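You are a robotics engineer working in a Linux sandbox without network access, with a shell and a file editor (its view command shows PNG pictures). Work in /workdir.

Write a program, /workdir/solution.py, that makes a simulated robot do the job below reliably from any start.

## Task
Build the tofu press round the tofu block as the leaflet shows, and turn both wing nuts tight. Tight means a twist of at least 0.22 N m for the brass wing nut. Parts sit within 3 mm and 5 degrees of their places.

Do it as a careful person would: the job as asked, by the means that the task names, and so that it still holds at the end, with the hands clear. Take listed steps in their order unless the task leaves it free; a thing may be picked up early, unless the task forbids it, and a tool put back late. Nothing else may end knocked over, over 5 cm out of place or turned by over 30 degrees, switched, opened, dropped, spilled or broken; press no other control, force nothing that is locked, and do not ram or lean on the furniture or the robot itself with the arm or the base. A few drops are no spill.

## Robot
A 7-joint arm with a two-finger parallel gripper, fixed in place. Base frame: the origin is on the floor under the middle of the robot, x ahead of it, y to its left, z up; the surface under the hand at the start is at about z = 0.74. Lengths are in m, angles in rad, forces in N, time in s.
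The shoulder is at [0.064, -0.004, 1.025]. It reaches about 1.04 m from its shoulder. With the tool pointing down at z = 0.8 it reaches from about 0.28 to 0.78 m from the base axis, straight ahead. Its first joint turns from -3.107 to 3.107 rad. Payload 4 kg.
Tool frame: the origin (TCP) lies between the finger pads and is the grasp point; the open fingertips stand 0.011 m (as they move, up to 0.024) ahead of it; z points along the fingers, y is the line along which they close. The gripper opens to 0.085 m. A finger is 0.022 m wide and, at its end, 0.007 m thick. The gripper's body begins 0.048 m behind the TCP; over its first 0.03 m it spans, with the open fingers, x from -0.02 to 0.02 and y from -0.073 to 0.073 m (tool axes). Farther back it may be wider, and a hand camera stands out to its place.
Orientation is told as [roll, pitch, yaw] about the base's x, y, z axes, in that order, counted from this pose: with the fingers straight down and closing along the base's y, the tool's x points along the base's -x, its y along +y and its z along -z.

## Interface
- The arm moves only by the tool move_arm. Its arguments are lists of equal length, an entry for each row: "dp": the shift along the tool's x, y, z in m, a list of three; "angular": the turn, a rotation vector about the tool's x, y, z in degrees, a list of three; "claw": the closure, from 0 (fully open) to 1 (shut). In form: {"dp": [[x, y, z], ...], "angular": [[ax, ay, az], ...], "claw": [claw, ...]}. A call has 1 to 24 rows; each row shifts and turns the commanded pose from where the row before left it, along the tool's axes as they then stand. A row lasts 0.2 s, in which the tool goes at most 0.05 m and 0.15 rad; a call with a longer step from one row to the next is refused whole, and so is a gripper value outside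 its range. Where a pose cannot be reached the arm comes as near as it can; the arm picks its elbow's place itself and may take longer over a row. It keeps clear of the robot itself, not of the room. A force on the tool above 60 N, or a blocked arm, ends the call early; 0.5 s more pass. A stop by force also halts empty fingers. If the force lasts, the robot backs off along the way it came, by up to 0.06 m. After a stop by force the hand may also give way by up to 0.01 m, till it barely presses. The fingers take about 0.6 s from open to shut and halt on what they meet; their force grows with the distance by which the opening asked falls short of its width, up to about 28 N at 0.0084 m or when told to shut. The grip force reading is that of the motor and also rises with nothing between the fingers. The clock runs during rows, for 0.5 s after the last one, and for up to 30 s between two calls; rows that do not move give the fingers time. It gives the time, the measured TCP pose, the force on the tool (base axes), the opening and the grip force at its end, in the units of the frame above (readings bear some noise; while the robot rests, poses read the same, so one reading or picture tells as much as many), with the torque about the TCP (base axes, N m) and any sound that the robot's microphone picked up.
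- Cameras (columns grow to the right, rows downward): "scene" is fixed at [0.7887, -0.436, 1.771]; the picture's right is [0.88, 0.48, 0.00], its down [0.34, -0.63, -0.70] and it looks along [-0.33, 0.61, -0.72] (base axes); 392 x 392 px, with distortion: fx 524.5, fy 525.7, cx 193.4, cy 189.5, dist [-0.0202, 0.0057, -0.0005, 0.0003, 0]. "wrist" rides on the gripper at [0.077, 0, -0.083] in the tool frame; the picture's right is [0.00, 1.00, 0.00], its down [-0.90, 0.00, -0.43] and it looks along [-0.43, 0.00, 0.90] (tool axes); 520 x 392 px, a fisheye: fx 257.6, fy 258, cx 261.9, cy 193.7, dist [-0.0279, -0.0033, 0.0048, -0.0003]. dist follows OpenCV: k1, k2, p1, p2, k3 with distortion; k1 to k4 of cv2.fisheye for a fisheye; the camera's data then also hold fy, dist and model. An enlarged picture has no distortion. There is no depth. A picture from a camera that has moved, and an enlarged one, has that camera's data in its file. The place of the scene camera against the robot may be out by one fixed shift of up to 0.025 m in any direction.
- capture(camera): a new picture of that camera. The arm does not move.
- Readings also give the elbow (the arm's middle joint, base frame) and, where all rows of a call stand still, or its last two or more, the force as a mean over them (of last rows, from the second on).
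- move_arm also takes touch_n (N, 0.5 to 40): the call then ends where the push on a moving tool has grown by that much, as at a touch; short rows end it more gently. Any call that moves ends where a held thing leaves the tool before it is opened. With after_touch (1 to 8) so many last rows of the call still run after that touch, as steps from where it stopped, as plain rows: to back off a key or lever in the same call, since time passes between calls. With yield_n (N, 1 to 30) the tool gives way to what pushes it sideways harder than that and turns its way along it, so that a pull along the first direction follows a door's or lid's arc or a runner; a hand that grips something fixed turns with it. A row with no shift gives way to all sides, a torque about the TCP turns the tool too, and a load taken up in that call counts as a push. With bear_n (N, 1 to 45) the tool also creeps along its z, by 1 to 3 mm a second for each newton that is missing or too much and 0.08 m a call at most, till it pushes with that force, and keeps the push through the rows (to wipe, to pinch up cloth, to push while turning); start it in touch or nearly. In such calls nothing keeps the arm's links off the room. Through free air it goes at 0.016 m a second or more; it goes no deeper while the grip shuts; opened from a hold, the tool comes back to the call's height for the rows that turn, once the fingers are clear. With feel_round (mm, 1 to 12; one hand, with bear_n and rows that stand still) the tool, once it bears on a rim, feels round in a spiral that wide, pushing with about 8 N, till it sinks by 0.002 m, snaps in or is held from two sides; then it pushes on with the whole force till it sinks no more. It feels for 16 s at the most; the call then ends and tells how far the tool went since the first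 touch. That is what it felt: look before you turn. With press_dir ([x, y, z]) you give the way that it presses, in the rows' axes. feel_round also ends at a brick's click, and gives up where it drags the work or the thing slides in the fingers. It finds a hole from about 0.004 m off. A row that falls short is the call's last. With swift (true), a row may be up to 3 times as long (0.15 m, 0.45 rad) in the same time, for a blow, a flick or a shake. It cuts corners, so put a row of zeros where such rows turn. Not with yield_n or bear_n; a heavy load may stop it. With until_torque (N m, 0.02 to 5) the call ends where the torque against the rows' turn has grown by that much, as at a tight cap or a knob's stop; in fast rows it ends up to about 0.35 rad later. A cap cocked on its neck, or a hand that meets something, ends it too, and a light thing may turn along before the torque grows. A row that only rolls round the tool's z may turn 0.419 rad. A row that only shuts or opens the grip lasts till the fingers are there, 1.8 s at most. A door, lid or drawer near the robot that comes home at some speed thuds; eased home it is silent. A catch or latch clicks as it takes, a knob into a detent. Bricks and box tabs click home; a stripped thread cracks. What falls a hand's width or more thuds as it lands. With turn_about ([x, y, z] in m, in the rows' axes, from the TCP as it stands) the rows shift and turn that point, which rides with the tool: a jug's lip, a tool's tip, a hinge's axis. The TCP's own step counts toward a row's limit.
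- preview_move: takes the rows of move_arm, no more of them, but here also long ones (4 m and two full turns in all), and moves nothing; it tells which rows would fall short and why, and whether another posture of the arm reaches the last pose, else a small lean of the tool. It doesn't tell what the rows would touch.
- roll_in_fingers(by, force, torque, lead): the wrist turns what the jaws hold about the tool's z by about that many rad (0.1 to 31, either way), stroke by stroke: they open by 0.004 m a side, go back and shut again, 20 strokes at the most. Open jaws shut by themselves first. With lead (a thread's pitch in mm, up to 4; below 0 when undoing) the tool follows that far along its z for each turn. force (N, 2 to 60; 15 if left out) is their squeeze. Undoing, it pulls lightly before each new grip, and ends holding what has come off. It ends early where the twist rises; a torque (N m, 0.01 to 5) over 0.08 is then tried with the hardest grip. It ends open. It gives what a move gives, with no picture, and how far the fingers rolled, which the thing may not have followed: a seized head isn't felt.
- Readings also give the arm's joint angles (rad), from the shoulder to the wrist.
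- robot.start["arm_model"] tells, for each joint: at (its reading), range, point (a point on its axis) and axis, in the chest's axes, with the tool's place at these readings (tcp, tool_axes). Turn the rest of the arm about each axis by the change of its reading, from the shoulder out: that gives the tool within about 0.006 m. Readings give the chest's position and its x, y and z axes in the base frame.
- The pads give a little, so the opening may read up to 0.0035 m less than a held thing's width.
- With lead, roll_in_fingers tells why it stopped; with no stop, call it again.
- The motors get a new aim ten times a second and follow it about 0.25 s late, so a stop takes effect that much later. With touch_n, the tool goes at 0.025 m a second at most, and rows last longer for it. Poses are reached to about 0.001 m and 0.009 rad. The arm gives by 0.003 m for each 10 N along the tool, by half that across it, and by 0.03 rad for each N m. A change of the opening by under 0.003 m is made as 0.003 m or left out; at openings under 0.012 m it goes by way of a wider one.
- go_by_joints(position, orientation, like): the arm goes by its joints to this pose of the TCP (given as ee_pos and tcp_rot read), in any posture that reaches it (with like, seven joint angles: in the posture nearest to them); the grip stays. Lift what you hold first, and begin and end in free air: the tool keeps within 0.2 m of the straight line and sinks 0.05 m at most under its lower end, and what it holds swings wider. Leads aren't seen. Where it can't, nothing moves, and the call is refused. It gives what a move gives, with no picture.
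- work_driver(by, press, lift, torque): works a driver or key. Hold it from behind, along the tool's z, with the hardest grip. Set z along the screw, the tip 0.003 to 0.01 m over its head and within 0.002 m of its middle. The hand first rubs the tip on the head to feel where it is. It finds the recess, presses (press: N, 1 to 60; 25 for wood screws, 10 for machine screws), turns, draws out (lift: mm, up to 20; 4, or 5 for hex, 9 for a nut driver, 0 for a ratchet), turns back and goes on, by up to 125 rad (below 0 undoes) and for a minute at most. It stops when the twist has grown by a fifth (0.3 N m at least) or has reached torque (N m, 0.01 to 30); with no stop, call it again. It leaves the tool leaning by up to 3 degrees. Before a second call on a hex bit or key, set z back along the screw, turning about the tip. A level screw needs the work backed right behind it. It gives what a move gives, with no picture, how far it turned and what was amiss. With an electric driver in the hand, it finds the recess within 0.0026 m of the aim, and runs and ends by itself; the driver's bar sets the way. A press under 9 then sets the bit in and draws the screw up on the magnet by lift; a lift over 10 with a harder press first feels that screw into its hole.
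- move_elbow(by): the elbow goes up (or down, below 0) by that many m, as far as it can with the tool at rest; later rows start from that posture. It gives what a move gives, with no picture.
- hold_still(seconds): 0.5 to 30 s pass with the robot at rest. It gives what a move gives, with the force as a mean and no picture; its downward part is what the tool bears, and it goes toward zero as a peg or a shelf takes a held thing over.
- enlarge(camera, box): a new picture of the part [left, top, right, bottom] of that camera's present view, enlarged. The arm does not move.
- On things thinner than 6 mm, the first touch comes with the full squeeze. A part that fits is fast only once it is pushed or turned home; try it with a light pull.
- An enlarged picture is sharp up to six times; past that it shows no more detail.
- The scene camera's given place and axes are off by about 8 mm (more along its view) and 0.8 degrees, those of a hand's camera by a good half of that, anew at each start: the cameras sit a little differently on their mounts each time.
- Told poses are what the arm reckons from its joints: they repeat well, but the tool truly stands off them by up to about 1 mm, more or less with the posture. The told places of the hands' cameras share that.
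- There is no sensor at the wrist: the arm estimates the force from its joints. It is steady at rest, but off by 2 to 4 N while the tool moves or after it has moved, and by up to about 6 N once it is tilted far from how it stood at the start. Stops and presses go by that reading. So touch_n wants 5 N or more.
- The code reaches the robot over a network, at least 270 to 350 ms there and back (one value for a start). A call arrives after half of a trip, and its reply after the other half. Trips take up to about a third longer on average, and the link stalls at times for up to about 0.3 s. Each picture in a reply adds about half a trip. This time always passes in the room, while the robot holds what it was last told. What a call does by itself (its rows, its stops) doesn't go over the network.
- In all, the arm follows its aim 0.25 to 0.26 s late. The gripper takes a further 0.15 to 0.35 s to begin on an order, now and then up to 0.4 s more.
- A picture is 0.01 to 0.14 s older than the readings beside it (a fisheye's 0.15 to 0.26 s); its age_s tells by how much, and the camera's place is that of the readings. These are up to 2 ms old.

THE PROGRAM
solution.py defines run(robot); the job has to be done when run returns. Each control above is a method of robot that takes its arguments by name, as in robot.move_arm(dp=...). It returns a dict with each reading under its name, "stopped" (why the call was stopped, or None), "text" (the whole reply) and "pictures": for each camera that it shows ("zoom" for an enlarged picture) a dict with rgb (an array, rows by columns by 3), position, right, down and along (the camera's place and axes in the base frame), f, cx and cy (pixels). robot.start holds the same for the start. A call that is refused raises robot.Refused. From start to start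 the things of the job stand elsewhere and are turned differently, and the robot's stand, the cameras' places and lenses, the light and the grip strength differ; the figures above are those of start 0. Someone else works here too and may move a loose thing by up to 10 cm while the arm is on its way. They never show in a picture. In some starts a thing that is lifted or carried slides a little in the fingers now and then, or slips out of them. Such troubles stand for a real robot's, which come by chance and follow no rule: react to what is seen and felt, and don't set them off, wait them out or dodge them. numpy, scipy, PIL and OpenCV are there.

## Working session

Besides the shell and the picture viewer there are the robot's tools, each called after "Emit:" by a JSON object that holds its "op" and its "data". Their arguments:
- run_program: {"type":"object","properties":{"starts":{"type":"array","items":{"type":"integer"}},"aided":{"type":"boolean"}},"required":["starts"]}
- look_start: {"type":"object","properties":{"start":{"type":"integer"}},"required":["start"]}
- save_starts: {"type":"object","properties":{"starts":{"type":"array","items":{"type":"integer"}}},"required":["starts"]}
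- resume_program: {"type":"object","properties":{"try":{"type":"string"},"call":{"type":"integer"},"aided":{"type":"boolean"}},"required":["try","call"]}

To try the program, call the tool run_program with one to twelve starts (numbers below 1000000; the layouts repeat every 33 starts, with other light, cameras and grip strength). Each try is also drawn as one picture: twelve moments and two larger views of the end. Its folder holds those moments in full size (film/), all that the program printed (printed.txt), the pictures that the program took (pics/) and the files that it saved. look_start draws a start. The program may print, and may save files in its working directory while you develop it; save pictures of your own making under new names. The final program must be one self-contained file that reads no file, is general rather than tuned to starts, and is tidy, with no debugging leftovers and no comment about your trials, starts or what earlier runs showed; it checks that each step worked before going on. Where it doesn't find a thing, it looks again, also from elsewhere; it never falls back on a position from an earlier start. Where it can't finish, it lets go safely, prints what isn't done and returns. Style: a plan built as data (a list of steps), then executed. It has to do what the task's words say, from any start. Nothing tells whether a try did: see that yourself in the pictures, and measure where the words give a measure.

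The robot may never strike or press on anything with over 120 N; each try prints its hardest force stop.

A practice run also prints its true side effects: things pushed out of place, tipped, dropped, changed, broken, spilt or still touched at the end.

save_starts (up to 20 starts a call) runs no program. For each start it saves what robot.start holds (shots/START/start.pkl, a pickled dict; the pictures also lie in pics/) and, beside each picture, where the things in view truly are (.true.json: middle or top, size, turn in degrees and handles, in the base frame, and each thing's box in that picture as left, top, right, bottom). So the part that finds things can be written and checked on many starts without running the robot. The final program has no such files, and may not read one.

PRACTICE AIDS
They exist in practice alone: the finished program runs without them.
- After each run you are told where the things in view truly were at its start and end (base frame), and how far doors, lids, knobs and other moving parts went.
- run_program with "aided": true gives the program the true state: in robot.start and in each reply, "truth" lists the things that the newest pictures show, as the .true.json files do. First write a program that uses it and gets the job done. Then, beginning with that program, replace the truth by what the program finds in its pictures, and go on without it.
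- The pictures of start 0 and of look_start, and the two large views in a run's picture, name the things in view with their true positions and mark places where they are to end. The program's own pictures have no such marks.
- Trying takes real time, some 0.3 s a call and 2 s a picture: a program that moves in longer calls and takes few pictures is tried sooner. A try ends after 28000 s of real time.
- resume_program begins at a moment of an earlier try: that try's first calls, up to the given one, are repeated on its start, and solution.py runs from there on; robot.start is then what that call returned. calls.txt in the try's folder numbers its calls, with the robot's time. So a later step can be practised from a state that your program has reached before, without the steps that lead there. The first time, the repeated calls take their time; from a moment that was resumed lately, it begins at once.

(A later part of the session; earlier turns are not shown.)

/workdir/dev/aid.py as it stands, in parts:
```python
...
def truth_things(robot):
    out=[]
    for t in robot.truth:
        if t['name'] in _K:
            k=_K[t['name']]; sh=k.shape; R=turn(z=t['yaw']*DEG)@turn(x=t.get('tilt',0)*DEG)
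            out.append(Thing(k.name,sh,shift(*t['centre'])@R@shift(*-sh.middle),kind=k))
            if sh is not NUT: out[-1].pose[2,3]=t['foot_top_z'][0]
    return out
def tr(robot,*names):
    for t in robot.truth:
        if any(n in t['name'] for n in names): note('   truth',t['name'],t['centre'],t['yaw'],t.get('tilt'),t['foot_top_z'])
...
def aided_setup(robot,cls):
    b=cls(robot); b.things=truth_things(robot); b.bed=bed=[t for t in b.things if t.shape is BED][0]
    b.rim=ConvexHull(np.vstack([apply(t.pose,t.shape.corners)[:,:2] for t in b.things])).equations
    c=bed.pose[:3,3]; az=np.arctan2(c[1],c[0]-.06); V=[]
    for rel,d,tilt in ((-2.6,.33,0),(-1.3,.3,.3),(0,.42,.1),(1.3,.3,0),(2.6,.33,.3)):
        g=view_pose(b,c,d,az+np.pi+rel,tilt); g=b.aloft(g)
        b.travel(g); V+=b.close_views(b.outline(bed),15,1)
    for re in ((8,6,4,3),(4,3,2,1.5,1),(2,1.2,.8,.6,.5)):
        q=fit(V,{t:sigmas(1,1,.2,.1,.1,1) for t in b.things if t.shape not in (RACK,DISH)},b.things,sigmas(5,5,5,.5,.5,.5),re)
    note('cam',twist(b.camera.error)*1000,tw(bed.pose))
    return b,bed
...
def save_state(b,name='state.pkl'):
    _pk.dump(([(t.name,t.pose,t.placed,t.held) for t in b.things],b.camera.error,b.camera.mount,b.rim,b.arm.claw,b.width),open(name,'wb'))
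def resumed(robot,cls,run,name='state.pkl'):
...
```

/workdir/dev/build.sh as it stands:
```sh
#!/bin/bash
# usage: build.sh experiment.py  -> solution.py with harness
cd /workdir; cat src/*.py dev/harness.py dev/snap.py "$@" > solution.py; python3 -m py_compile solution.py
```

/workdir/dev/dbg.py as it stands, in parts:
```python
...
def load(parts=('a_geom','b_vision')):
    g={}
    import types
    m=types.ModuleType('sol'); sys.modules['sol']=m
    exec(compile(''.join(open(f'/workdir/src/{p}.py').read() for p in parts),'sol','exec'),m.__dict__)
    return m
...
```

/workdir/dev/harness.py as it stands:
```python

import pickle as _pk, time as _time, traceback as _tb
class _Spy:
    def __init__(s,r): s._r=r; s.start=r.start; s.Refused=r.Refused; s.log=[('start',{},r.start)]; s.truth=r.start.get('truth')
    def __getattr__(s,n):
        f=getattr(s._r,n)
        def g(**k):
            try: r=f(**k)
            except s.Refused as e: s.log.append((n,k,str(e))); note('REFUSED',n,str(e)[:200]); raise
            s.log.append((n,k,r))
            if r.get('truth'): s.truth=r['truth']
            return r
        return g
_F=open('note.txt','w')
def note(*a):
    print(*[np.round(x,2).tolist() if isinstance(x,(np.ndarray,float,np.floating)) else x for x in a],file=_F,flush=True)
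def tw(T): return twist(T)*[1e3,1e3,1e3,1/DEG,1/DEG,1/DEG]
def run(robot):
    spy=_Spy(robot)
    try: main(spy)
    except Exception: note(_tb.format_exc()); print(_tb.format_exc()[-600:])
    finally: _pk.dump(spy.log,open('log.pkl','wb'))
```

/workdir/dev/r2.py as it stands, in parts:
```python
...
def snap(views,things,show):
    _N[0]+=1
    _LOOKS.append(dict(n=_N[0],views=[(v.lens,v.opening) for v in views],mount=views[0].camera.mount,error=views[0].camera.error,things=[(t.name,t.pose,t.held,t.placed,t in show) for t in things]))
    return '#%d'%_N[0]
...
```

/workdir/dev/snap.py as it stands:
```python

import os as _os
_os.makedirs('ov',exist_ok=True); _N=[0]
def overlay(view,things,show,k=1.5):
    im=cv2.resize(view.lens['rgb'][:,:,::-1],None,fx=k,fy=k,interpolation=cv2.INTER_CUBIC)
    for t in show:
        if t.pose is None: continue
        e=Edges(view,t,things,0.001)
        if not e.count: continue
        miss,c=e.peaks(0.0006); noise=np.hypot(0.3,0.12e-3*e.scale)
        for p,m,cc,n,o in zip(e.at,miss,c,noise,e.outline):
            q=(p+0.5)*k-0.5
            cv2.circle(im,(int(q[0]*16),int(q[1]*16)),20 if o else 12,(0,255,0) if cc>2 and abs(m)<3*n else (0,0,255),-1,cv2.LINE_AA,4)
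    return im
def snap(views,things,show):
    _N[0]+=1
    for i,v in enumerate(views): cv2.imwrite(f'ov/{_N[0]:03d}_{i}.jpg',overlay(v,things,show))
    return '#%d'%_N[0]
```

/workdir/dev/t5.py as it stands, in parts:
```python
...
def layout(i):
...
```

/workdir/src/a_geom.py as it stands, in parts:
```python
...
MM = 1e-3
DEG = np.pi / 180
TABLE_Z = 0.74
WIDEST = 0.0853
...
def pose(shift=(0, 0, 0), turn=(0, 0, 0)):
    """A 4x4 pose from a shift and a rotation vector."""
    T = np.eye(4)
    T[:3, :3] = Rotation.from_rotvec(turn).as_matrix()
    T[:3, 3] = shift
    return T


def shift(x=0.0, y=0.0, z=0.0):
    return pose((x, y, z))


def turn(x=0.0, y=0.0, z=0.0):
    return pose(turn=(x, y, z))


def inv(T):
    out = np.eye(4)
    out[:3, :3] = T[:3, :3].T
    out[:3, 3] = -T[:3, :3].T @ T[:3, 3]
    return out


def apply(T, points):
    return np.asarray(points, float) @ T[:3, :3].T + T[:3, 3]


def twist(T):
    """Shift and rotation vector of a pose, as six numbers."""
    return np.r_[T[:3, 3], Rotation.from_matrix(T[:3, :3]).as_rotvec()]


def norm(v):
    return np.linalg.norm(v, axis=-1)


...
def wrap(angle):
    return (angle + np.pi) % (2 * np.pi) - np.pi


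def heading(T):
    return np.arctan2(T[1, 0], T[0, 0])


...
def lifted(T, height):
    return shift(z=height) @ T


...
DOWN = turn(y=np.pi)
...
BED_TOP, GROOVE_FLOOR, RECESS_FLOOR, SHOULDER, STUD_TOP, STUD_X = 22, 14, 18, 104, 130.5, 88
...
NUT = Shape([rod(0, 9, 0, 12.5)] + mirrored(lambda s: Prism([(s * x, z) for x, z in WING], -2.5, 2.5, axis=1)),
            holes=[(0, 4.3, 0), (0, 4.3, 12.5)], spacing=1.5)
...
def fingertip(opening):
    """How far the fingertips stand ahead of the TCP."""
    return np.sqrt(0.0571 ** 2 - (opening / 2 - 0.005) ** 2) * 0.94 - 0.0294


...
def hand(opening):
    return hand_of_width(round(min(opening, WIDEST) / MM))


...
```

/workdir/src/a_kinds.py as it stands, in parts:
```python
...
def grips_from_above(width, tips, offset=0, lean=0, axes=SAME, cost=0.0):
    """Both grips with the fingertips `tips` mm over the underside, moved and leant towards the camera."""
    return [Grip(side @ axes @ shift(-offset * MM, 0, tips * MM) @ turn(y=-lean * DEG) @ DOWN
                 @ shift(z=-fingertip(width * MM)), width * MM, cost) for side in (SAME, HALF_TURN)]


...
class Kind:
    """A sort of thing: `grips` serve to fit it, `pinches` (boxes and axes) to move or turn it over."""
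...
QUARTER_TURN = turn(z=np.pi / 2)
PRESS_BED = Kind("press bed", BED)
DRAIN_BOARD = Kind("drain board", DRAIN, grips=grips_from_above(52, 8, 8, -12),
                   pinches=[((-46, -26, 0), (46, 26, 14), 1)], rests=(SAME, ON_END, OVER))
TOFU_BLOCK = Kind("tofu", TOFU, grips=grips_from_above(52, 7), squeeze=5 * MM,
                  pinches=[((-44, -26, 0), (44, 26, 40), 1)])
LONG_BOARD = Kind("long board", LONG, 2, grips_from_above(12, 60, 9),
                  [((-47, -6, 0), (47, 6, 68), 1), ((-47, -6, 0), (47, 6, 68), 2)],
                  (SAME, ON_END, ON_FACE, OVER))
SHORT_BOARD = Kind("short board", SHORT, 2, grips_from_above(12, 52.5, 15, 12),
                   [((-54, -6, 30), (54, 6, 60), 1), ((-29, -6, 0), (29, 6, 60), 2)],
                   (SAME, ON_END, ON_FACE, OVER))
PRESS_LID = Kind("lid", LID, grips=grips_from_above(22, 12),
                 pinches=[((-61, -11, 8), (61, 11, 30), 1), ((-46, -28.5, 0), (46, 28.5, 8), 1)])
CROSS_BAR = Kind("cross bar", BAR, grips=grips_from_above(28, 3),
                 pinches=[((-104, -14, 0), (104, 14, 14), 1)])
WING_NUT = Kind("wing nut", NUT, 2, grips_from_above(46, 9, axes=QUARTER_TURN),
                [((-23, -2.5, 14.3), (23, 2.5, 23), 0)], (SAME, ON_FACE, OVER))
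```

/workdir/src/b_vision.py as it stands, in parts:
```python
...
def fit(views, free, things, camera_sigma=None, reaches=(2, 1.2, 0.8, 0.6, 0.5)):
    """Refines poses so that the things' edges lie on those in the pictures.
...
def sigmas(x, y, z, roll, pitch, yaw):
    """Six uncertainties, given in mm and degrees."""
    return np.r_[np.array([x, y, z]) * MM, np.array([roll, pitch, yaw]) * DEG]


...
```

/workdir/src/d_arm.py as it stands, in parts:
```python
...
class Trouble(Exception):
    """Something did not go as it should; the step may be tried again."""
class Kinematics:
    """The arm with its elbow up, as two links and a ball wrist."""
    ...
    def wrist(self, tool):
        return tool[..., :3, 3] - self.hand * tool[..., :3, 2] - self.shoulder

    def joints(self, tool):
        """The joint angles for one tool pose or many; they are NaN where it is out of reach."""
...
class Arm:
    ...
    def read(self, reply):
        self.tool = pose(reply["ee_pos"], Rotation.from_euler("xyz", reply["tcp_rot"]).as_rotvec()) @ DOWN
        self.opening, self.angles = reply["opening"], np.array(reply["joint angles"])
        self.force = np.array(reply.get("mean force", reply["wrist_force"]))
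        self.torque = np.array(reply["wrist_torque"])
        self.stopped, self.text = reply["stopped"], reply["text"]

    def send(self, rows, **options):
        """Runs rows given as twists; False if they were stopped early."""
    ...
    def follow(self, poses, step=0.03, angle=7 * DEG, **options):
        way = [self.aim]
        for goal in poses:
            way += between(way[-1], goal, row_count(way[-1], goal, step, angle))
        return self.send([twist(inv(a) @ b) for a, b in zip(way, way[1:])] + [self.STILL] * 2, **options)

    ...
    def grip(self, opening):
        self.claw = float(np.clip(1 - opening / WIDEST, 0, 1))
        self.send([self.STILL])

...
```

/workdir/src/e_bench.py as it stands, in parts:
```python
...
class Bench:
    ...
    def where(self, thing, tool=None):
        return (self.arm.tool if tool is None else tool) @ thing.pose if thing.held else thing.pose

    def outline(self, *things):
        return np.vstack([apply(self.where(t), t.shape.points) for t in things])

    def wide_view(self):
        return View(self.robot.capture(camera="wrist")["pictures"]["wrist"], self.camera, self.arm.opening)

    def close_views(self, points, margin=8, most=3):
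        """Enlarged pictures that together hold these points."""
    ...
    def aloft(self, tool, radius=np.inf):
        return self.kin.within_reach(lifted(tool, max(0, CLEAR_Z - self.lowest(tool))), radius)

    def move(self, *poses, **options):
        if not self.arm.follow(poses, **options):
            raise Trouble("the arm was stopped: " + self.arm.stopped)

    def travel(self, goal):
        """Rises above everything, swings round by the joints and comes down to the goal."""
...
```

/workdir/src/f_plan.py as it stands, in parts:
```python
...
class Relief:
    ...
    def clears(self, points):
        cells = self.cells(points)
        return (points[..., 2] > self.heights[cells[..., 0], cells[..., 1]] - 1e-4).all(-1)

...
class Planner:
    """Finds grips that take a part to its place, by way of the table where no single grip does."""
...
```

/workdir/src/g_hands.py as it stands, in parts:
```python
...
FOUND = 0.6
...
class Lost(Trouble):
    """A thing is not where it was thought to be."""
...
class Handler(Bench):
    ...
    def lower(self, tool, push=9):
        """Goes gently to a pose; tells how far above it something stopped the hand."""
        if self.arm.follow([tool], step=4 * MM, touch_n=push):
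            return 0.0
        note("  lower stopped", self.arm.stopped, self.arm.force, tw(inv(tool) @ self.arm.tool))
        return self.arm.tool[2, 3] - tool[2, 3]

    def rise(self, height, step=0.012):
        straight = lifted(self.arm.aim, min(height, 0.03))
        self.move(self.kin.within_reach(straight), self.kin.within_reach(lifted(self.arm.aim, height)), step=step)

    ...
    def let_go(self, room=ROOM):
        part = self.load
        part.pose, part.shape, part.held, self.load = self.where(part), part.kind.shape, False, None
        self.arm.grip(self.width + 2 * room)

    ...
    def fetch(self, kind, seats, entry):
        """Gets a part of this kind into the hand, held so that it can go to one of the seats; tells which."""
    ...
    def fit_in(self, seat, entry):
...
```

```bash
cd /workdir; python3 - <<'E'
import pickle,numpy as np
log=pickle.load(open('runs/023_start2/log.pkl','rb'))
keys=set()
for n,k,r in log: keys|=set(r)
print(keys)
L=set()
for n,k,r in log:
    for l in r['text'].split('\n'): L.add(l.split(':')[0])
print(L)
s=''
for i,(n,k,r) in enumerate(log[100:230]):
    if n=='move_arm': s+='\nM %.2f(%.3f) '%(r['wrist_torque'][2],r['tcp_rot'][2])
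    elif n=='hold_still': s+='%.2f(%.3f) '%(r['wrist_torque'][2],r['tcp_rot'][2])
print(s)
E
```

```text
{"joints allow a turn about the tool's z of", 'opening', 'chest position', 'chest axes', 'taken', 'wrist_torque', 'ee_pos', 'pictures', 'joint angles', 'text', 'elbow', 'arm_model', 'stopped', 'gripper_force', 'truth', 'mean force', 'clock', 'wrist_force', 'tcp_rot'}
{'elbow', "joints allow a turn about the tool's z of", 'opening', 'chest position', 'chest axes', 'taken', 'wrist_torque', 'gripper_force', 'mean force', 'wrist_force', 'clock', 'ee_pos', 'joint angles', 'tcp_rot'}

M 0.06(-1.150) 
M 0.00(-1.150) -0.01(-1.150) -0.01(-1.150) -0.01(-1.150) -0.01(-1.150) 
M 0.07(-1.674) 0.06(-1.672) 0.08(-1.672) 0.08(-1.672) 
M -0.09(-2.197) -0.08(-2.197) -0.08(-2.197) -0.09(-2.197) 
M 0.08(-2.719) 0.02(-2.717) 0.08(-2.717) 0.11(-2.717) 
M 0.32(3.046) 0.18(3.046) 0.25(3.044) 0.21(3.044) 0.21(3.044) 0.15(3.044) 0.17(3.044) 0.18(3.044) 0.23(3.044) 0.23(3.044) 
M 0.34(2.962) 0.24(2.958) 0.07(2.958) 0.20(2.958) 0.05(2.958) 0.25(2.957) 0.05(2.957) 
M 0.34(2.876) 0.07(2.871) 0.20(2.869) -0.04(2.869) 0.13(2.869) 0.13(2.869) -0.05(2.869) 
M 0.53(2.796) 0.30(2.791) 0.25(2.789) 0.34(2.789) 0.41(2.789) 0.13(2.789) 0.12(2.787) 
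M 0.71(2.712) 0.59(2.707) 0.25(2.705) 0.20(2.703) 0.13(2.703) 0.14(2.702) 0.16(2.702) 
M 0.68(2.625) 0.53(2.620) 0.40(2.618) 0.67(2.616) 0.51(2.614) 0.41(2.614) 0.34(2.614) 
M 0.91(2.543) 0.64(2.536) 0.59(2.532) 0.68(2.532) 0.44(2.530) 0.25(2.529) 0.43(2.527) 
M 1.20(2.464) 1.00(2.454) 1.06(2.452) 0.71(2.450) 0.81(2.447) 0.62(2.447) 0.86(2.445) 
M 1.28(2.379) 1.10(2.372) 0.78(2.368) 0.81(2.367) 0.80(2.365) 0.64(2.363) 0.91(2.361) 
M 1.27(2.293) 0.93(2.283) 0.95(2.281) 0.87(2.278) 0.71(2.276) 0.64(2.274) 0.75(2.273) 
M 1.47(2.209) 1.10(2.199) 1.11(2.197) 0.77(2.194) 0.77(2.192) 0.83(2.190) 0.71(2.189) 
M 1.32(2.124) 0.90(2.116) 0.98(2.113) 0.67(2.110) 0.70(2.106) 0.84(2.106) 0.67(2.105) 
M 1.26(2.039) 1.24(2.028) 0.84(2.025) 0.83(2.023) 0.87(2.021) 0.60(2.019) 0.46(2.018) 
M 1.30(1.944) 1.08(1.936) 0.94(1.934) 0.91(1.932) 0.97(1.930) 0.60(1.928) 0.79(1.927) 
M 1.22(1.859) 1.04(1.850) 1.12(1.848) 0.81(1.847) 1.02(1.845) 0.65(1.843) 
```

```bash
cd /workdir; cat > dev/t9.py <<'E'
import sys; sys.path.insert(0,'dev')
from t5 import *
np.set_printoptions(precision=3,suppress=True,linewidth=200)
for i in range(33):
    st=pickle.load(open(f'shots/{i}/start.pkl','rb')); kin=Kinematics(st); things=layout(i); bed=[t for t in things if t.kind is PRESS_BED][0]
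    c=bed.pose[:2,3]-kin.shoulder[:2]; rel=wrap(heading(bed.pose)-np.arctan2(c[1],c[0]))/DEG
    out=[]
    for s in (1,-1):
        T=bed.pose@shift(s*.088,0,.145)@DOWN@shift(z=-.02); out.append((kin.far-norm(kin.wrist(T)))*1000); 
    near=min(norm(kin.wrist(bed.pose@shift(s*.088,0,.125)@DOWN@shift(z=-.02)))-kin.near for s in (1,-1))*1000
    if i==0: print(kin.shoulder,kin.upper,kin.fore,kin.hand,kin.near,kin.far)
    print(i,'r %.3f rel %.0f'%(norm(c),rel),'margin',np.round(out),'near %.0f'%near,kin.shoulder)
E
python3 dev/t9.py
```

```text
[0.06  0.    1.025] 0.42080187 0.31436426000000006 0.30950021 0.26204026892111254 0.7295508164988106
0 r 0.474 rel 43 margin [156. 274.] near 185 [0.06  0.    1.025]
1 r 0.574 rel 62 margin [ 81. 159.] near 302 [0.06  0.    1.025]
2 r 0.370 rel 100 margin [318. 290.] near 140 [0.06  0.    1.025]
3 r 0.448 rel -32 margin [172. 308.] near 151 [ 0.06  -0.     1.025]
4 r 0.432 rel -122 margin [294. 209.] near 166 [0.06  0.    1.025]
5 r 0.662 rel 2 margin [-44. 125.] near 336 [0.06  0.    1.025]
6 r 0.421 rel -95 margin [267. 252.] near 193 [0.06  0.    1.025]
7 r 0.538 rel 117 margin [191. 116.] near 270 [0.06  0.    1.025]
8 r 0.513 rel -17 margin [103. 260.] near 200 [0.06  0.    1.025]
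9 r 0.397 rel 155 margin [358. 215.] near 100 [0.06  0.    1.025]
10 r 0.409 rel 102 margin [287. 254.] near 172 [0.06  0.    1.025]
11 r 0.526 rel 166 margin [249.  89.] near 211 [0.06  0.    1.025]
12 r 0.509 rel -41 margin [121. 244.] near 216 [0.06  0.    1.025]
13 r 0.547 rel -62 margin [107. 185.] near 276 [ 0.06  -0.     1.025]
14 r 0.356 rel -12 margin [248. 399.] near 57 [0.06  0.    1.025]
15 r 0.412 rel 123 margin [313. 226.] near 146 [0.06  0.    1.025]
16 r 0.485 rel -38 margin [141. 269.] near 191 [0.06  0.    1.025]
17 r 0.484 rel 7 margin [127. 289.] near 170 [ 0.06  -0.     1.025]
18 r 0.404 rel 86 margin [269. 280.] near 179 [ 0.06  -0.     1.025]
19 r 0.503 rel 156 margin [265. 115.] near 195 [ 0.06  -0.     1.025]
20 r 0.465 rel -44 margin [165. 280.] near 179 [0.06  0.    1.025]
21 r 0.566 rel -102 margin [145. 109.] near 317 [0.06  0.    1.025]
22 r 0.509 rel 77 margin [161. 197.] near 263 [ 0.06  -0.     1.025]
23 r 0.436 rel -105 margin [267. 225.] near 193 [0.06  0.    1.025]
24 r 0.548 rel 17 margin [ 69. 227.] near 233 [ 0.06  -0.     1.025]
25 r 0.538 rel 70 margin [125. 182.] near 279 [0.06  0.    1.025]
26 r 0.542 rel 101 margin [164. 132.] near 297 [0.06  0.    1.025]
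27 r 0.479 rel 153 margin [285. 140.] near 175 [ 0.06  -0.     1.025]
28 r 0.583 rel -24 margin [ 38. 191.] near 270 [0.06  0.    1.025]
29 r 0.525 rel -46 margin [110. 225.] near 236 [0.06  0.    1.025]
30 r 0.537 rel 60 margin [113. 196.] near 264 [ 0.06  -0.     1.025]
31 r 0.609 rel 159 margin [169.  12.] near 292 [0.06  0.    1.025]
32 r 0.438 rel -114 margin [277. 213.] near 182 [ 0.06  -0.     1.025]
```

```bash
cd /workdir; cat > dev/x6.py <<'E'

def main(robot):
    b=resumed(robot,Handler,'020_start2'); arm=b.arm; nut=b.load
    stud=b.bed.pose@shift(.088,0,STUD_TOP*MM)
    def st(tag,t=True):
        note(tag,(inv(stud)@arm.tool)[:3,3]*1000,'F',arm.force,'Tz',round(arm.torque[2],3),'q',arm.angles[[2,6]],'op',arm.opening*1000,arm.stopped and arm.stopped[:50])
        if t: tr2()
    def tr2():
        arm.robot.capture(camera='wrist')
        for t in robot.truth:
            if 'nut' in t['name'] and t['centre'][2]>.8: note('      truth',np.array(t['centre'])*1000,t['yaw'],t['tilt'],np.array(t['foot_top_z'])*1000)
    note(b.lower(lifted(arm.tool,-.012),5)); b.let_go(8*MM); st('open')
    def hub(z,a): return stud@shift(z=z)@turn(x=10*DEG)@turn(z=heading(inv(stud)@nut.pose)+a)@DOWN@shift(z=.005-fingertip(.021))
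    a=min((0,np.pi,),key=lambda a:abs(np.nan_to_num(b.kin.joints(hub(0,a))[6],nan=9)-1.5))
    def roll(angle,n,dz=0,**o): return arm.send([np.r_[0,0,dz/n,0,0,angle/n]]*n+[arm.STILL]*2,**o)
    z=.008
    b.move(hub(z,a)); st('aligned')
    for k in range(16):
        arm.grip(.021); st('shut %d'%k,False)
        roll(np.pi,22,until_torque=.4); st('   turned')
        if arm.stopped: break
        arm.grip(.06); roll(-np.pi,8); z-=.0006; b.move(hub(z,a))
    for k in range(8):
        roll(4*DEG,1); st(' more',k%2)
    arm.grip(.06); st('open'); b.rise(.04)
    arm.grip(0); T=b.bed.pose@shift(0,.062+.02,.008)@DOWN@shift(z=-fingertip(0))
    b.travel(lifted(T,.1)); b.move(T)
    for f in (10,20,35):
        arm.follow([b.bed.pose@shift(0,.062-.005,.008)@DOWN@shift(z=-fingertip(0))],step=.003,touch_n=f); note('push',arm.force,(inv(b.bed.pose)@arm.tool)[:3,3]*1000,arm.stopped); b.move(T)
    b.rise(.15)
E
dev/build.sh dev/aid.py dev/x6.py
```

```text
(no output)
```

Emit:
{"op": "resume_program", "data": {"try": "020_start2", "call": 335, "aided": true}}

```text
start 2: the program ran to its end; ended at 752 s after 108 calls; force stops 0; side effects: none; picture: runs/024_start2/film.png
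truly, at the start (base frame, m): steel press bed middle [0.417, 0.099, 0.805], turned 116.0 degrees; slatted drain board middle [0.601, 0.104, 0.747], turned -107.0 degrees; firm tofu block middle [0.411, -0.133, 0.765], turned -120.0 degrees; long side board middle [0.57, 0.385, 0.78], turned -124.0 degrees; long side board middle [0.612, 0.357, 0.78], turned -124.0 degrees; short end board middle [0.487, 0.441, 0.776], turned -124.0 degrees; short end board middle [0.529, 0.413, 0.776], turned -124.0 degrees; press lid middle [0.357, -0.296, 0.755], turned -29.0 degrees; dark cross bar middle [0.591, -0.147, 0.747], turned 80.0 degrees; brass wing nut middle [0.348, 0.27, 0.749], turned -104.0 degrees; brass wing nut middle [0.301, 0.436, 0.749], turned 60.0 degrees; blue tofu dish middle [0.411, -0.133, 0.745], turned -117.0 degrees; leaflet middle [0.794, 0.058, 0.873], turned -91.0 degrees; board rack middle [0.549, 0.399, 0.749], turned -124.0 degrees
truly, at the end (base frame, m): steel press bed middle [0.417, 0.099, 0.805], turned 116.0 degrees; firm tofu block middle [0.418, 0.099, 0.792], turned 116.0 degrees; long side board middle [0.386, 0.084, 0.788], turned 116.0 degrees; long side board middle [0.45, 0.115, 0.788], turned 116.0 degrees; short end board middle [0.442, 0.051, 0.792], turned -154.0 degrees; short end board middle [0.394, 0.148, 0.792], turned 26.0 degrees; press lid middle [0.419, 0.1, 0.828], turned -63.0 degrees; dark cross bar middle [0.417, 0.099, 0.851], turned 116.0 degrees; brass wing nut middle [0.348, 0.27, 0.749], turned -104.0 degrees; brass wing nut middle [0.379, 0.178, 0.87], turned 166.0 degrees; blue tofu dish middle [0.411, -0.133, 0.745], turned -117.0 degrees; board rack middle [0.549, 0.399, 0.749], turned -124.0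 degrees; leaflet middle [0.794, 0.058, 0.873], turned -91.0 degrees
```

```bash
cd /workdir; R=$(ls -d runs/*|tail -1); echo $R; cat $R/note.txt | cut -c1-200; tail -1 $R/calls.txt
```

```text
runs/024_start2
  lower stopped stopped in row 4: the force on the tool changed by as much as was asked; the commanded pose now lies on the row's line, as far along as the tool got [-0.5, 0.5, -0.1] [0.42, -0.22, -1.
0.0
open [-0.29, 0.23, 25.02] F [-0.64, 0.38, -0.33] Tz 0.08 q [-0.04, 1.48] op 62.4 None
      truth [379.0, 178.0, 877.0] -155.0 0 [865.0, 889.0]
aligned [-0.03, -3.12, 26.52] F [-0.38, -0.01, 0.34] Tz -0.01 q [0.33, 0.12] op 62.4 None
      truth [379.0, 178.0, 877.0] -155.0 0 [865.0, 889.0]
shut 0 [-0.07, -3.21, 26.62] F [-0.51, -0.18, 0.48] Tz -0.01 q [0.33, 0.12] op 21.1 None
   turned [-0.21, -3.48, 26.32] F [-1.48, 0.66, 0.23] Tz -0.05 q [1.18, -2.53] op 21.6 None
      truth [379.0, 178.0, 877.0] 55.0 0 [865.0, 889.0]
shut 1 [-0.12, -3.08, 26.12] F [0.01, 0.25, 0.83] Tz -0.04 q [-1.27, -0.81] op 20.4 None
   turned [0.33, -3.3, 26.52] F [-0.31, 0.56, 0.23] Tz 0.02 q [0.25, -3.07] op 20.4 None
      truth [379.0, 178.0, 876.0] -124.0 0 [864.0, 888.0]
shut 2 [0.06, -3.17, 25.22] F [-1.16, 1.13, 0.2] Tz 0.0 q [-1.42, -0.93] op 20.8 None
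   turned [0.33, -3.3, 25.62] F [-2.4, 2.25, 0.39] Tz 0.17 q [0.25, -3.06] op 20.8 None
      truth [379.0, 178.0, 876.0] 56.0 0 [864.0, 888.0]
shut 3 [0.1, -3.08, 25.22] F [-0.62, 0.82, -0.37] Tz -0.05 q [-1.42, -0.93] op 20.8 None
   turned [0.33, -3.3, 25.12] F [-2.46, 1.44, -0.55] Tz -0.07 q [0.25, -3.06] op 21.1 None
      truth [379.0, 178.0, 875.0] -123.0 0 [863.0, 887.0]
shut 4 [-0.29, -3.66, 24.22] F [-0.37, 0.42, -1.0] Tz 0.06 q [-1.42, -0.92] op 21.1 None
   turned [0.2, -3.34, 24.62] F [-0.73, 1.66, -0.28] Tz -0.02 q [0.26, -3.06] op 21.6 None
      truth [379.0, 178.0, 874.0] 57.0 0 [862.0, 886.0]
shut 5 [-0.03, -2.9, 24.22] F [-1.31, 1.31, -0.25] Tz -0.03 q [-1.42, -0.92] op 20.8 None
   turned [0.37, -3.21, 23.72] F [-2.2, 1.93, -0.68] Tz 0.02 q [0.25, -3.06] op 20.8 None
      truth [379.0, 178.0, 874.0] -124.0 0 [862.0, 886.0]
shut 6 [0.15, -3.43, 22.72] F [0.0, 0.59, 0.68] Tz 0.09 q [-1.42, -0.93] op 20.8 None
   turned [0.69, -3.25, 23.02] F [-0.48, 0.05, -0.07] Tz -0.07 q [0.24, -3.07] op 20.8 None
      truth [379.0, 178.0, 873.0] 57.0 0 [861.0, 885.0]
shut 7 [0.29, -3.39, 22.62] F [-0.36, 0.86, 0.38] Tz -0.01 q [-1.42, -0.93] op 20.8 None
   turned [0.24, -3.48, 22.92] F [-1.98, 1.61, 0.14] Tz 0.11 q [0.24, -3.06] op 21.1 None
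      truth [379.0, 178.0, 872.0] -124.0 0 [860.0, 884.0]
shut 8 [0.15, -3.43, 22.42] F [-0.94, 0.34, -0.19] Tz 0.05 q [-1.45, -0.95] op 21.1 None
   turned [0.29, -3.39, 22.32] F [-1.19, 1.01, 0.01] Tz 0.04 q [0.25, -3.06] op 21.6 None
      truth [379.0, 178.0, 872.0] 57.0 0 [860.0, 884.0]
shut 9 [0.02, -3.26, 21.82] F [-0.32, 0.5, 0.08] Tz 0.05 q [-1.45, -0.95] op 21.6 None
   turned [0.42, -3.34, 21.72] F [-1.27, 2.72, 0.01] Tz -0.05 q [0.25, -3.06] op 21.6 None
      truth [379.0, 178.0, 871.0] -123.0 0 [859.0, 883.0]
shut 10 [-0.3, -3.22, 21.22] F [-1.47, 0.17, 0.66] Tz 0.07 q [-1.45, -0.96] op 20.8 None
   turned [0.33, -3.07, 21.12] F [-0.34, 0.41, 0.55] Tz 0.03 q [0.24, -3.06] op 20.8 None
      truth [379.0, 178.0, 871.0] 57.0 0 [859.0, 883.0]
shut 11 [0.47, -3.48, 19.92] F [-0.96, 1.25, 0.01] Tz 0.0 q [-1.45, -0.96] op 20.8 None
   turned [0.46, -3.03, 20.62] F [0.03, 0.25, -0.1] Tz 0.01 q [0.24, -3.06] op 21.1 None
      truth [379.0, 178.0, 870.0] -123.0 0 [858.0, 882.0]
shut 12 [0.24, -3.48, 19.72] F [-0.82, -0.08, 0.15] Tz -0.08 q [-1.45, -0.96] op 21.1 None
   turned [0.28, -3.16, 19.22] F [0.2, 1.4, 0.4] Tz 0.37 q [-1.26, -1.61] op 20.8 stopped in row 7: the torque grew by the amount as
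      truth [379.0, 178.0, 870.0] -173.0 0 [858.0, 882.0]
 more [0.2, -3.57, 19.32] F [0.04, 1.17, 0.13] Tz 0.01 q [-1.24, -1.66] op 20.8 None
 more [0.02, -3.26, 18.92] F [0.31, 0.84, 1.32] Tz -0.02 q [-1.22, -1.71] op 22.8 None
      truth [379.0, 178.0, 870.0] -179.0 0 [858.0, 882.0]
 more [0.11, -3.3, 19.02] F [0.15, -0.03, 0.95] Tz 0.11 q [-1.2, -1.76] op 21.6 None
 more [0.15, -3.21, 19.02] F [-0.19, -0.19, 0.05] Tz 0.52 q [-1.18, -1.81] op 23.2 None
      truth [379.0, 178.0, 870.0] -180.0 0 [858.0, 882.0]
 more [0.11, -3.3, 18.92] F [0.57, -0.9, -0.07] Tz 0.77 q [-1.18, -1.87] op 23.2 None
 more [0.02, -3.26, 18.92] F [0.13, -0.38, 0.47] Tz 0.76 q [-1.16, -1.92] op 23.6 None
      truth [379.0, 178.0, 870.0] 173.0 0 [858.0, 882.0]
 more [-0.03, -3.35, 18.92] F [0.16, -1.29, -0.13] Tz 0.89 q [-1.14, -1.97] op 24.4 None
 more [-0.16, -3.39, 18.82] F [2.01, -1.22, 0.3] Tz 0.95 q [-1.11, -2.02] op 24.4 None
      truth [379.0, 178.0, 870.0] 167.0 0 [858.0, 882.0]
open [-0.16, -3.62, 18.92] F [0.91, 0.31, 0.18] Tz 0.11 q [-1.1, -2.05] op 60.4 None
      truth [379.0, 178.0, 870.0] 166.0 0 [858.0, 882.0]
push [-1.2, -0.7, 4.0] [0.02, 82.86, 37.4] stopped in row 4: the force on the tool changed by as much as was asked; the commanded pose now lies on the row's line, as far along as the tool got
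push [-1.0, 0.7, 0.3] [0.42, 82.55, 37.8] stopped in row 5: the force on the tool changed by as much as was asked; the commanded pose now lies on the row's line, as far along as the tool got
push [-0.5, 0.1, 0.8] [0.26, 81.3, 38.2] stopped in row 8: the force on the tool changed by as much as was asked; the commanded pose now lies on the row's line, as far along as the tool got
443 752.2 s move_arm
```

```bash
cd /workdir; python3 - <<'E'
s=open('/workdir/src/a_kinds.py').read()
s=s.replace("grips_from_above(12, 52.5, 15, 12),","grips_from_above(12, 52.5, 15, 12) + grips_from_above(12, 52.5, -15, -12, cost=0.7),")
s=s.replace('''WING_NUT = Kind("wing nut", NUT, 2, grips_from_above(46, 9, axes=QUARTER_TURN),''','''WING_NUT = Kind("wing nut", NUT, 2, [grip for lean in (0, -13, -22) for grip in
                                     grips_from_above(46, 10, 0, lean, QUARTER_TURN, abs(lean) / 15)],''')
open('/workdir/src/a_kinds.py','w').write(s)
E
cat > src/h_nuts.py <<'E'


# ---------------------------------------------------------------- turning the wing nuts

PITCH = 1.25 * MM
BAR_TOP = (SHOULDER + 14) * MM
ROUND_HUB, ROUND_WINGS = 21 * MM, 60 * MM
WING_LAG = 30 * DEG
TWIST_FELT, TWIST_WANTED = 0.4, 0.6


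class NutTurner:
    """Turns a wing nut by half turns. The fingers lie loosely round its hub and push its wings."""

    def __init__(self, bench, nut):
        self.bench, self.arm, self.nut = bench, bench.arm, nut
        planner = Planner(bench, nut)
        out = nut.pose[:2, 3] - bench.kin.shoulder[:2]
        sweep = np.array([turn(z=a) for a in np.arange(0, 181, 15) * DEG])
        options = []
        for lean, start in itertools.product(np.array([0, 6, 10, 14, 18]) * DEG, np.arange(24) * 15 * DEG):
            self.stance = (turn(z=np.arctan2(out[1], out[0])) @ turn(y=-lean) @ DOWN @ turn(z=start)
                           @ shift(z=5 * MM - fingertip(ROUND_HUB)))
            tools = self.tool() @ sweep
            effort = planner.effort(tools).max() + lean / (10 * DEG)
            if effort < np.inf and all(planner.relief.clears(apply(T, hand(ROUND_WINGS).points)) for T in tools):
                options.append((effort, self.stance))
        if not options:
            raise Trouble("there is no room to turn the wing nut")
        self.stance = min(options, key=lambda option: option[0])[1]

    def tool(self, roll=0.0):
        return shift(*self.nut.pose[:3, 3] + [0, 0, 13 * MM]) @ self.stance @ turn(z=roll)

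    def roll(self, angle, step, **options):
        count = max(1, round(abs(angle) / step))
        return self.arm.send([np.r_[np.zeros(5), angle / count]] * count, **options)

    def height(self):
        """Looks at the nut; tells how far it is above the bar."""
        nut, things = self.nut, self.bench.things
        views = self.bench.close_views(self.bench.outline(nut), 20, 1)
        before = nut.pose
        sweep(views, nut, things, [sigmas(0, 0, 4, 0, 0, 0), sigmas(0, 0, 0, 0, 0, 20)])
        share = fit(views, {nut: sigmas(0.3, 0.3, 2, 0.1, 0.1, 10)}, things)[nut][0]
        note("  nut", snap(views, things, [nut]), share, tw(inv(before) @ nut.pose), (inv(self.bench.bed.pose) @ nut.pose)[2, 3] * 1000)
        if share < FOUND:
            raise Lost(nut)
        height = (inv(self.bench.bed.pose) @ nut.pose)[2, 3] - BAR_TOP
        nut.pose = shift(*before[:2, 3], nut.pose[2, 3]) @ turn(z=heading(nut.pose))
        return height

    def feels_tight(self):
        """Turns on in small steps while the twist is there but not yet as wanted."""
        felt = []
        for _ in range(12):
            self.roll(4 * DEG, 4 * DEG)
            felt.append(self.arm.torque[2])
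            if len(felt) > 1 and min(felt[-2:]) > TWIST_WANTED or len(felt) > 4 and max(felt) < TWIST_FELT / 2:
                break
        note("  felt", np.array(felt), self.arm.opening * 1000)
        return min(felt[-2:]) > TWIST_WANTED

    def stroke(self, start):
        """One stroke from that roll of the hand to the end of its half turn; True if the nut is tight."""
        self.bench.move(self.tool(start), angle=20 * DEG)
        self.arm.grip(ROUND_HUB)
        before = heading(self.arm.tool)
        tight = not self.roll(np.pi - start, 8 * DEG, until_torque=TWIST_FELT) and self.feels_tight()
        turned = (before - heading(self.arm.tool) + 0.5) % (2 * np.pi) - 0.5
        self.arm.grip(ROUND_WINGS)
        drop = min(PITCH * turned / (2 * np.pi), self.nut.pose[2, 3] - self.bench.bed.pose[2, 3] - BAR_TOP)
        self.nut.pose = shift(*self.nut.pose[:3, 3] - [0, 0, drop]) @ turn(z=heading(self.arm.tool) + WING_LAG)
        return tight

    def alignment(self):
        """The roll in the hand's half turn at which the fingers can shut on either side of the wings."""
        return (heading(self.tool()) - heading(self.nut.pose) + WING_LAG / 2 + WING_LAG) % np.pi - WING_LAG

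    def tighten(self):
        self.arm.grip(ROUND_WINGS)
        self.bench.travel(lifted(self.tool(self.alignment()), 0.03))
        self.height()
        if self.bench.lower(self.tool(self.alignment())) > 2 * MM:
            raise Trouble("the hand met something at the wing nut")
        for _ in range(20):
            start = self.alignment()
            self.roll(start - twist(inv(self.tool()) @ self.arm.aim @ turn(z=-np.pi / 2))[5] - np.pi / 2, 22 * DEG)
            tight = self.stroke(start)
            note("  stroke", start / DEG, tight, self.arm.angles[[2, 6]])
            if tight:
                break
        height = self.height()
        self.bench.rise(0.04)
        if not tight or height > 1.5 * MM:
            raise Trouble("the wing nut does not go down tight on the bar")
E
cat >> dev/aid.py <<'E'
def survey_views(b):
    V=[b.wide_view()]
    for az in np.linspace(100,-55,7)*DEG:
        g=shift(*b.kin.shoulder[:2],0)@turn(z=az)@shift(.47,0,TABLE_Z+.42)@turn(z=np.pi/2)@turn(y=12*DEG)@DOWN
        b.travel(g); V.append(b.wide_view())
    return V
def relocate(b,robot,thing):
    note('LOST',thing.name,tw(b.where(thing)),'held',thing.held,'op',b.arm.opening*1000)
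    if b.load and b.arm.opening<b.width-.008: b.load.pose=b.where(b.load); b.load.held=False; b.load.shape=b.load.kind.shape; b.load=None; b.arm.grip(WIDEST)
    b.arm.aim=b.arm.tool; b.rise(.05); b.move(b.aloft(lifted(b.arm.aim,.15))); b.wide_view()
    for t in truth_things(robot):
        c=[x for x in b.things if x.kind is t.kind and not x.held]
        d=[norm(x.pose[:3,3]-t.pose[:3,3]) for x in c]
        if c and min(d)>.004 and not c[np.argmin(d)].placed:
            x=thing if thing.kind is t.kind and not thing.held else c[np.argmin(d)]; note('  MOVED',t.name,tw(x.pose),'->',tw(t.pose)); x.pose=t.pose
    tr(robot,thing.name.split()[0])
E
python3 - <<'E'
s=open('/workdir/dev/aid.py').read()
s=s.replace("b=cls(robot); b.things=truth_things(robot);","b=cls(robot); T0=list(robot.truth); survey_views(b); robot.truth=T0; b.things=truth_things(robot);")
open('/workdir/dev/aid.py','w').write(s)
E
cat > dev/x4.py <<'E'

STEPS=[(DRAIN_BOARD,shift(z=.018),.004),(TOFU_BLOCK,shift(z=.032),.003)]+[(LONG_BOARD,shift(0,s*.036,.014),.009) for s in (1,-1)]+[(SHORT_BOARD,shift(s*.054,0,.022)@QUARTER_TURN,.061) for s in (1,-1)]+[(PRESS_LID,shift(z=.073),.009),(CROSS_BAR,shift(z=.104),.027)]+[(WING_NUT,shift(s*.088,0,.1235),.007) for s in (1,-1)]
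def main(robot):
    b,bed=aided_setup(robot,Handler); nuts=[]
    for k,seat,entry in STEPS:
        note('STEP',k.name,len(robot.log))
        seats=[seat@turn(z=a) for a in np.arange(0,6.28,np.pi/(6 if k is WING_NUT else 1))]
        for attempt in range(3):
            try:
                if not b.load: s=b.fetch(k,seats,entry+5*MM)
                part=b.load; b.fit_in(s,entry); break
            except Trouble as e:
                note('TROUBLE',str(e),len(robot.log)); print(k.name,e)
                relocate(b,robot,getattr(e,'thing',None) or b.load or [t for t in b.things if t.kind is k and not t.placed][0])
        else: return
        if k is WING_NUT: NutTurner(b,part).tighten(); nuts.append(part)
    NutTurner(b,nuts[0]).tighten()
    b.rise(.05); note('END',len(robot.log)); save_state(b)
E
dev/build.sh dev/aid.py dev/x4.py; python3 dev/t5.py 5 21 31 28
```

```text
{'drain board': 478, 'tofu': 746, 'long board': 1126, 'short board': 1084, 'lid': 676, 'cross bar': 190, 'wing nut': 1302} 2.2389514446258545 2550
5 short board TARGET; cross [10>10] sk7 0s
21 long  [10>10] 1s
31 
28 
```

Emit:
{"op": "run_program", "data": {"starts": [0,21], "aided": true}}

```text
start 0: the program ran to its end; ended at 371 s after 228 calls; force stops 0; side effects: none; picture: runs/025_start0/film.png
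truly, at the start (base frame, m): steel press bed middle [0.298, 0.41, 0.805], turned 103.0 degrees; slatted drain board middle [0.442, 0.564, 0.747], turned 142.0 degrees; firm tofu block middle [0.446, 0.239, 0.765], turned -48.0 degrees; long side board middle [0.262, 0.696, 0.78], turned -53.0 degrees; long side board middle [0.301, 0.727, 0.78], turned -53.0 degrees; short end board middle [0.182, 0.635, 0.776], turned -53.0 degrees; short end board middle [0.222, 0.666, 0.776], turned -53.0 degrees; press lid middle [0.602, 0.115, 0.755], turned -116.0 degrees; dark cross bar middle [0.66, 0.286, 0.747], turned -44.0 degrees; brass wing nut middle [0.042, 0.544, 0.749], turned 25.0 degrees; brass wing nut middle [0.0, 0.65, 0.749], turned -8.0 degrees; blue tofu dish middle [0.446, 0.239, 0.745], turned -45.0 degrees
truly, at the end (base frame, m): steel press bed middle [0.298, 0.41, 0.805], turned 103.0 degrees; slatted drain board middle [0.298, 0.41, 0.765], turned 103.0 degrees; firm tofu block middle [0.297, 0.411, 0.792], turned 103.0 degrees; long side board middle [0.263, 0.402, 0.788], turned -77.0 degrees; long side board middle [0.446, 0.455, 0.746], turned -120.0 degrees; short end board middle [0.182, 0.635, 0.776], turned -53.0 degrees; short end board middle [0.222, 0.666, 0.776], turned -53.0 degrees; press lid middle [0.602, 0.115, 0.755], turned -116.0 degrees; dark cross bar middle [0.66, 0.286, 0.747], turned -44.0 degrees; brass wing nut middle [0.042, 0.544, 0.749], turned 25.0 degrees; brass wing nut middle [0.0, 0.65, 0.749], turned -8.0 degrees
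long board the arm was stopped: stopped in row 8: the held thing left the tool; the commanded pose is now the measured one
long board the arm was stopped: stopped in row 10: the held thing left the tool; the commanded pose is now the measured one
long board no grip on the long board is within reach

start 21: the program ran to its end; ended at 317 s after 185 calls; force stops 0; side effects: tp side1 is still touched; picture: runs/025_start21/film.png
truly, at the start (base frame, m): steel press bed middle [0.339, 0.492, 0.805], turned -42.0 degrees; slatted drain board middle [0.468, 0.572, 0.747], turned -48.0 degrees; firm tofu block middle [0.427, 0.229, 0.765], turned -19.0 degrees; long side board middle [0.188, 0.694, 0.78], turned -67.0 degrees; long side board middle [0.234, 0.713, 0.78], turned -67.0 degrees; short end board middle [0.096, 0.655, 0.776], turned -67.0 degrees; short end board middle [0.142, 0.674, 0.776], turned -67.0 degrees; press lid middle [0.621, 0.157, 0.755], turned 70.0 degrees; dark cross bar middle [0.57, 0.389, 0.747], turned 95.0 degrees; brass wing nut middle [0.348, 0.629, 0.749], turned -64.0 degrees; brass wing nut middle [0.225, 0.345, 0.749], turned -49.0 degrees; board rack middle [0.165, 0.684, 0.749], turned -67.0 degrees
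truly, at the end (base frame, m): steel press bed middle [0.339, 0.492, 0.805], turned -42.0 degrees; slatted drain board middle [0.339, 0.493, 0.765], turned -42.0 degrees; firm tofu block middle [0.339, 0.493, 0.792], turned 138.0 degrees; long side board middle [0.364, 0.518, 0.788], turned 138.0 degrees; long side board middle [0.364, 0.518, 1.079], turned 138.0 degrees; short end board middle [0.096, 0.655, 0.776], turned -67.0 degrees; short end board middle [0.142, 0.674, 0.776], turned -67.0 degrees; press lid middle [0.621, 0.157, 0.755], turned 70.0 degrees; dark cross bar middle [0.57, 0.389, 0.747], turned 95.0 degrees; brass wing nut middle [0.348, 0.629, 0.749], turned -64.0 degrees; brass wing nut middle [0.225, 0.345, 0.749], turned -49.0 degrees; leaflet middle [0.645, 0.668, 0.873], turned -37.0 degrees; board rack middle [0.165, 0.684, 0.749], turned -67.0 degrees; blue tofu dish middle [0.427, 0.229, 0.745], turned -16.0 degrees
long board there is no room to put the long board down
long board the long board is not where it was
long board the long board is not where it was
```

```bash
cd /workdir; for R in $(ls -d runs/*|tail -2); do echo $R; grep -v -e 'bed #' -e ' move ' -e measure -e grip -e 'at entry' $R/note.txt | cut -c1-170; done
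```

```text
runs/025_start0
REFUSED go_by_joints it found no way there; nothing moved
cam [-0.38, -7.48, -2.25, 2.33, -2.27, 5.29] [297.69, 410.15, 739.89, -0.01, -0.14, 102.68]
STEP drain board 47
  down 0.0 [0.03, -0.09, 0.48, -0.04, -0.06, -0.27] [0.91, 0.21, 0.54]
  placed #8 [0.19, -0.2, -0.92, -0.17, -0.21, -0.18] [0.96, 0.56]
STEP tofu 76
  down 0.0 [-0.61, -0.52, 1.68, -0.25, -2.22, 0.09] [-1.18, 0.4, -2.88]
  down 0.0 [0.26, 0.34, 1.02, 0.07, -0.19, 0.15] [-0.35, -0.53, -1.58]
  placed #19 [0.78, 0.09, -1.03, -0.26, -0.07, 0.16] [0.94, 0.31]
STEP long board 119
  down 0.0 [-0.14, 0.09, 0.99, -0.0, -0.09, 0.13] [-0.08, 0.47, 0.07]
  placed #34 [-0.31, 0.03, -0.31, 0.18, 0.0, 0.14] [0.97, 0.37]
STEP long board 179
LOST long board [490.47, 439.56, 815.61, 0.23, -0.19, -120.32] held True op 0.0
  MOVED long board [490.47, 439.56, 815.61, 0.23, -0.19, -120.32] -> [493.0, 447.0, 740.0, -0.0, -0.0, -121.0]
   truth long side board [0.263, 0.402, 0.788] -77.0 0 [0.754, 0.822]
   truth long side board [0.493, 0.447, 0.774] -121.0 0 [0.74, 0.808]
LOST long board [492.9, 447.18, 820.39, 0.07, -0.12, -121.29] held True op 0.0
  MOVED long board [492.9, 447.18, 820.39, 0.07, -0.12, -121.29] -> [475.44, 438.0, 740.0, 52.38, -90.73, -90.73]
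   truth long side board [0.263, 0.402, 0.788] -77.0 0 [0.754, 0.822]
   truth long side board [0.446, 0.455, 0.746] -120.0 90 [0.74, 0.752]
LOST long board [475.44, 438.0, 740.0, 52.38, -90.73, -90.73] held False op 85.1
   truth long side board [0.263, 0.402, 0.788] -77.0 0 [0.754, 0.822]
   truth long side board [0.446, 0.455, 0.746] -120.0 90 [0.74, 0.752]
runs/025_start21
REFUSED go_by_joints it found no way there; nothing moved
cam [-1.23, 3.39, -3.61, 5.45, -4.29, 6.62] [339.61, 491.88, 739.7, -0.03, -0.05, -42.39]
STEP drain board 48
  down 0.0 [-0.48, 0.26, 0.93, -0.15, -0.14, -0.09] [-0.15, -0.22, -0.66]
  placed #8 [-0.17, -0.13, -0.87, -0.06, 0.25, -0.03] [0.98, 0.56]
STEP tofu 77
  down 0.0 [0.34, -0.21, 1.9, 0.2, 0.44, -0.03] [-1.19, -0.86, -2.02]
  placed #16 [0.72, -0.49, -0.57, 0.11, -0.31, -0.38] [0.97, 0.34]
STEP long board 109
  down 0.0 [0.59, -0.22, 0.17, -0.0, -0.8, 0.1] [-0.42, -0.71, 0.24]
  placed #24 [0.27, -0.25, -0.25, -0.01, -0.08, 0.01] [0.97, 0.32]
STEP long board 143
  lower stopped stopped in row 4: the force on the tool changed by as much as was asked; the commanded pose now lies on the row's line, as far along as the tool got [1.5,
TROUBLE there is no room to put the long board down 161
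LOST long board [420.06, 199.86, 751.42, -0.3, -0.25, -150.23] held True op 11.8
   truth long side board [0.364, 0.519, 0.788] 138.0 0 [0.754, 0.822]
   truth long side board [0.42, 0.199, 0.985] -150.0 0 [0.951, 1.02]
TROUBLE the long board is not where it was 176
LOST long board [364.92, 521.81, 780.0, -0.56, -1.06, 137.91] held True op 11.8
   truth long side board [0.364, 0.518, 0.788] 138.0 0 [0.754, 0.822]
   truth long side board [0.363, 0.516, 1.023] 138.0 2 [0.988, 1.059]
TROUBLE the long board is not where it was 183
LOST long board [362.66, 517.87, 802.99, -0.1, 0.15, 137.94] held True op 11.8
   truth long side board [0.364, 0.518, 0.788] 138.0 0 [0.754, 0.822]
   truth long side board [0.364, 0.518, 1.079] 138.0 1 [1.044, 1.113]
```

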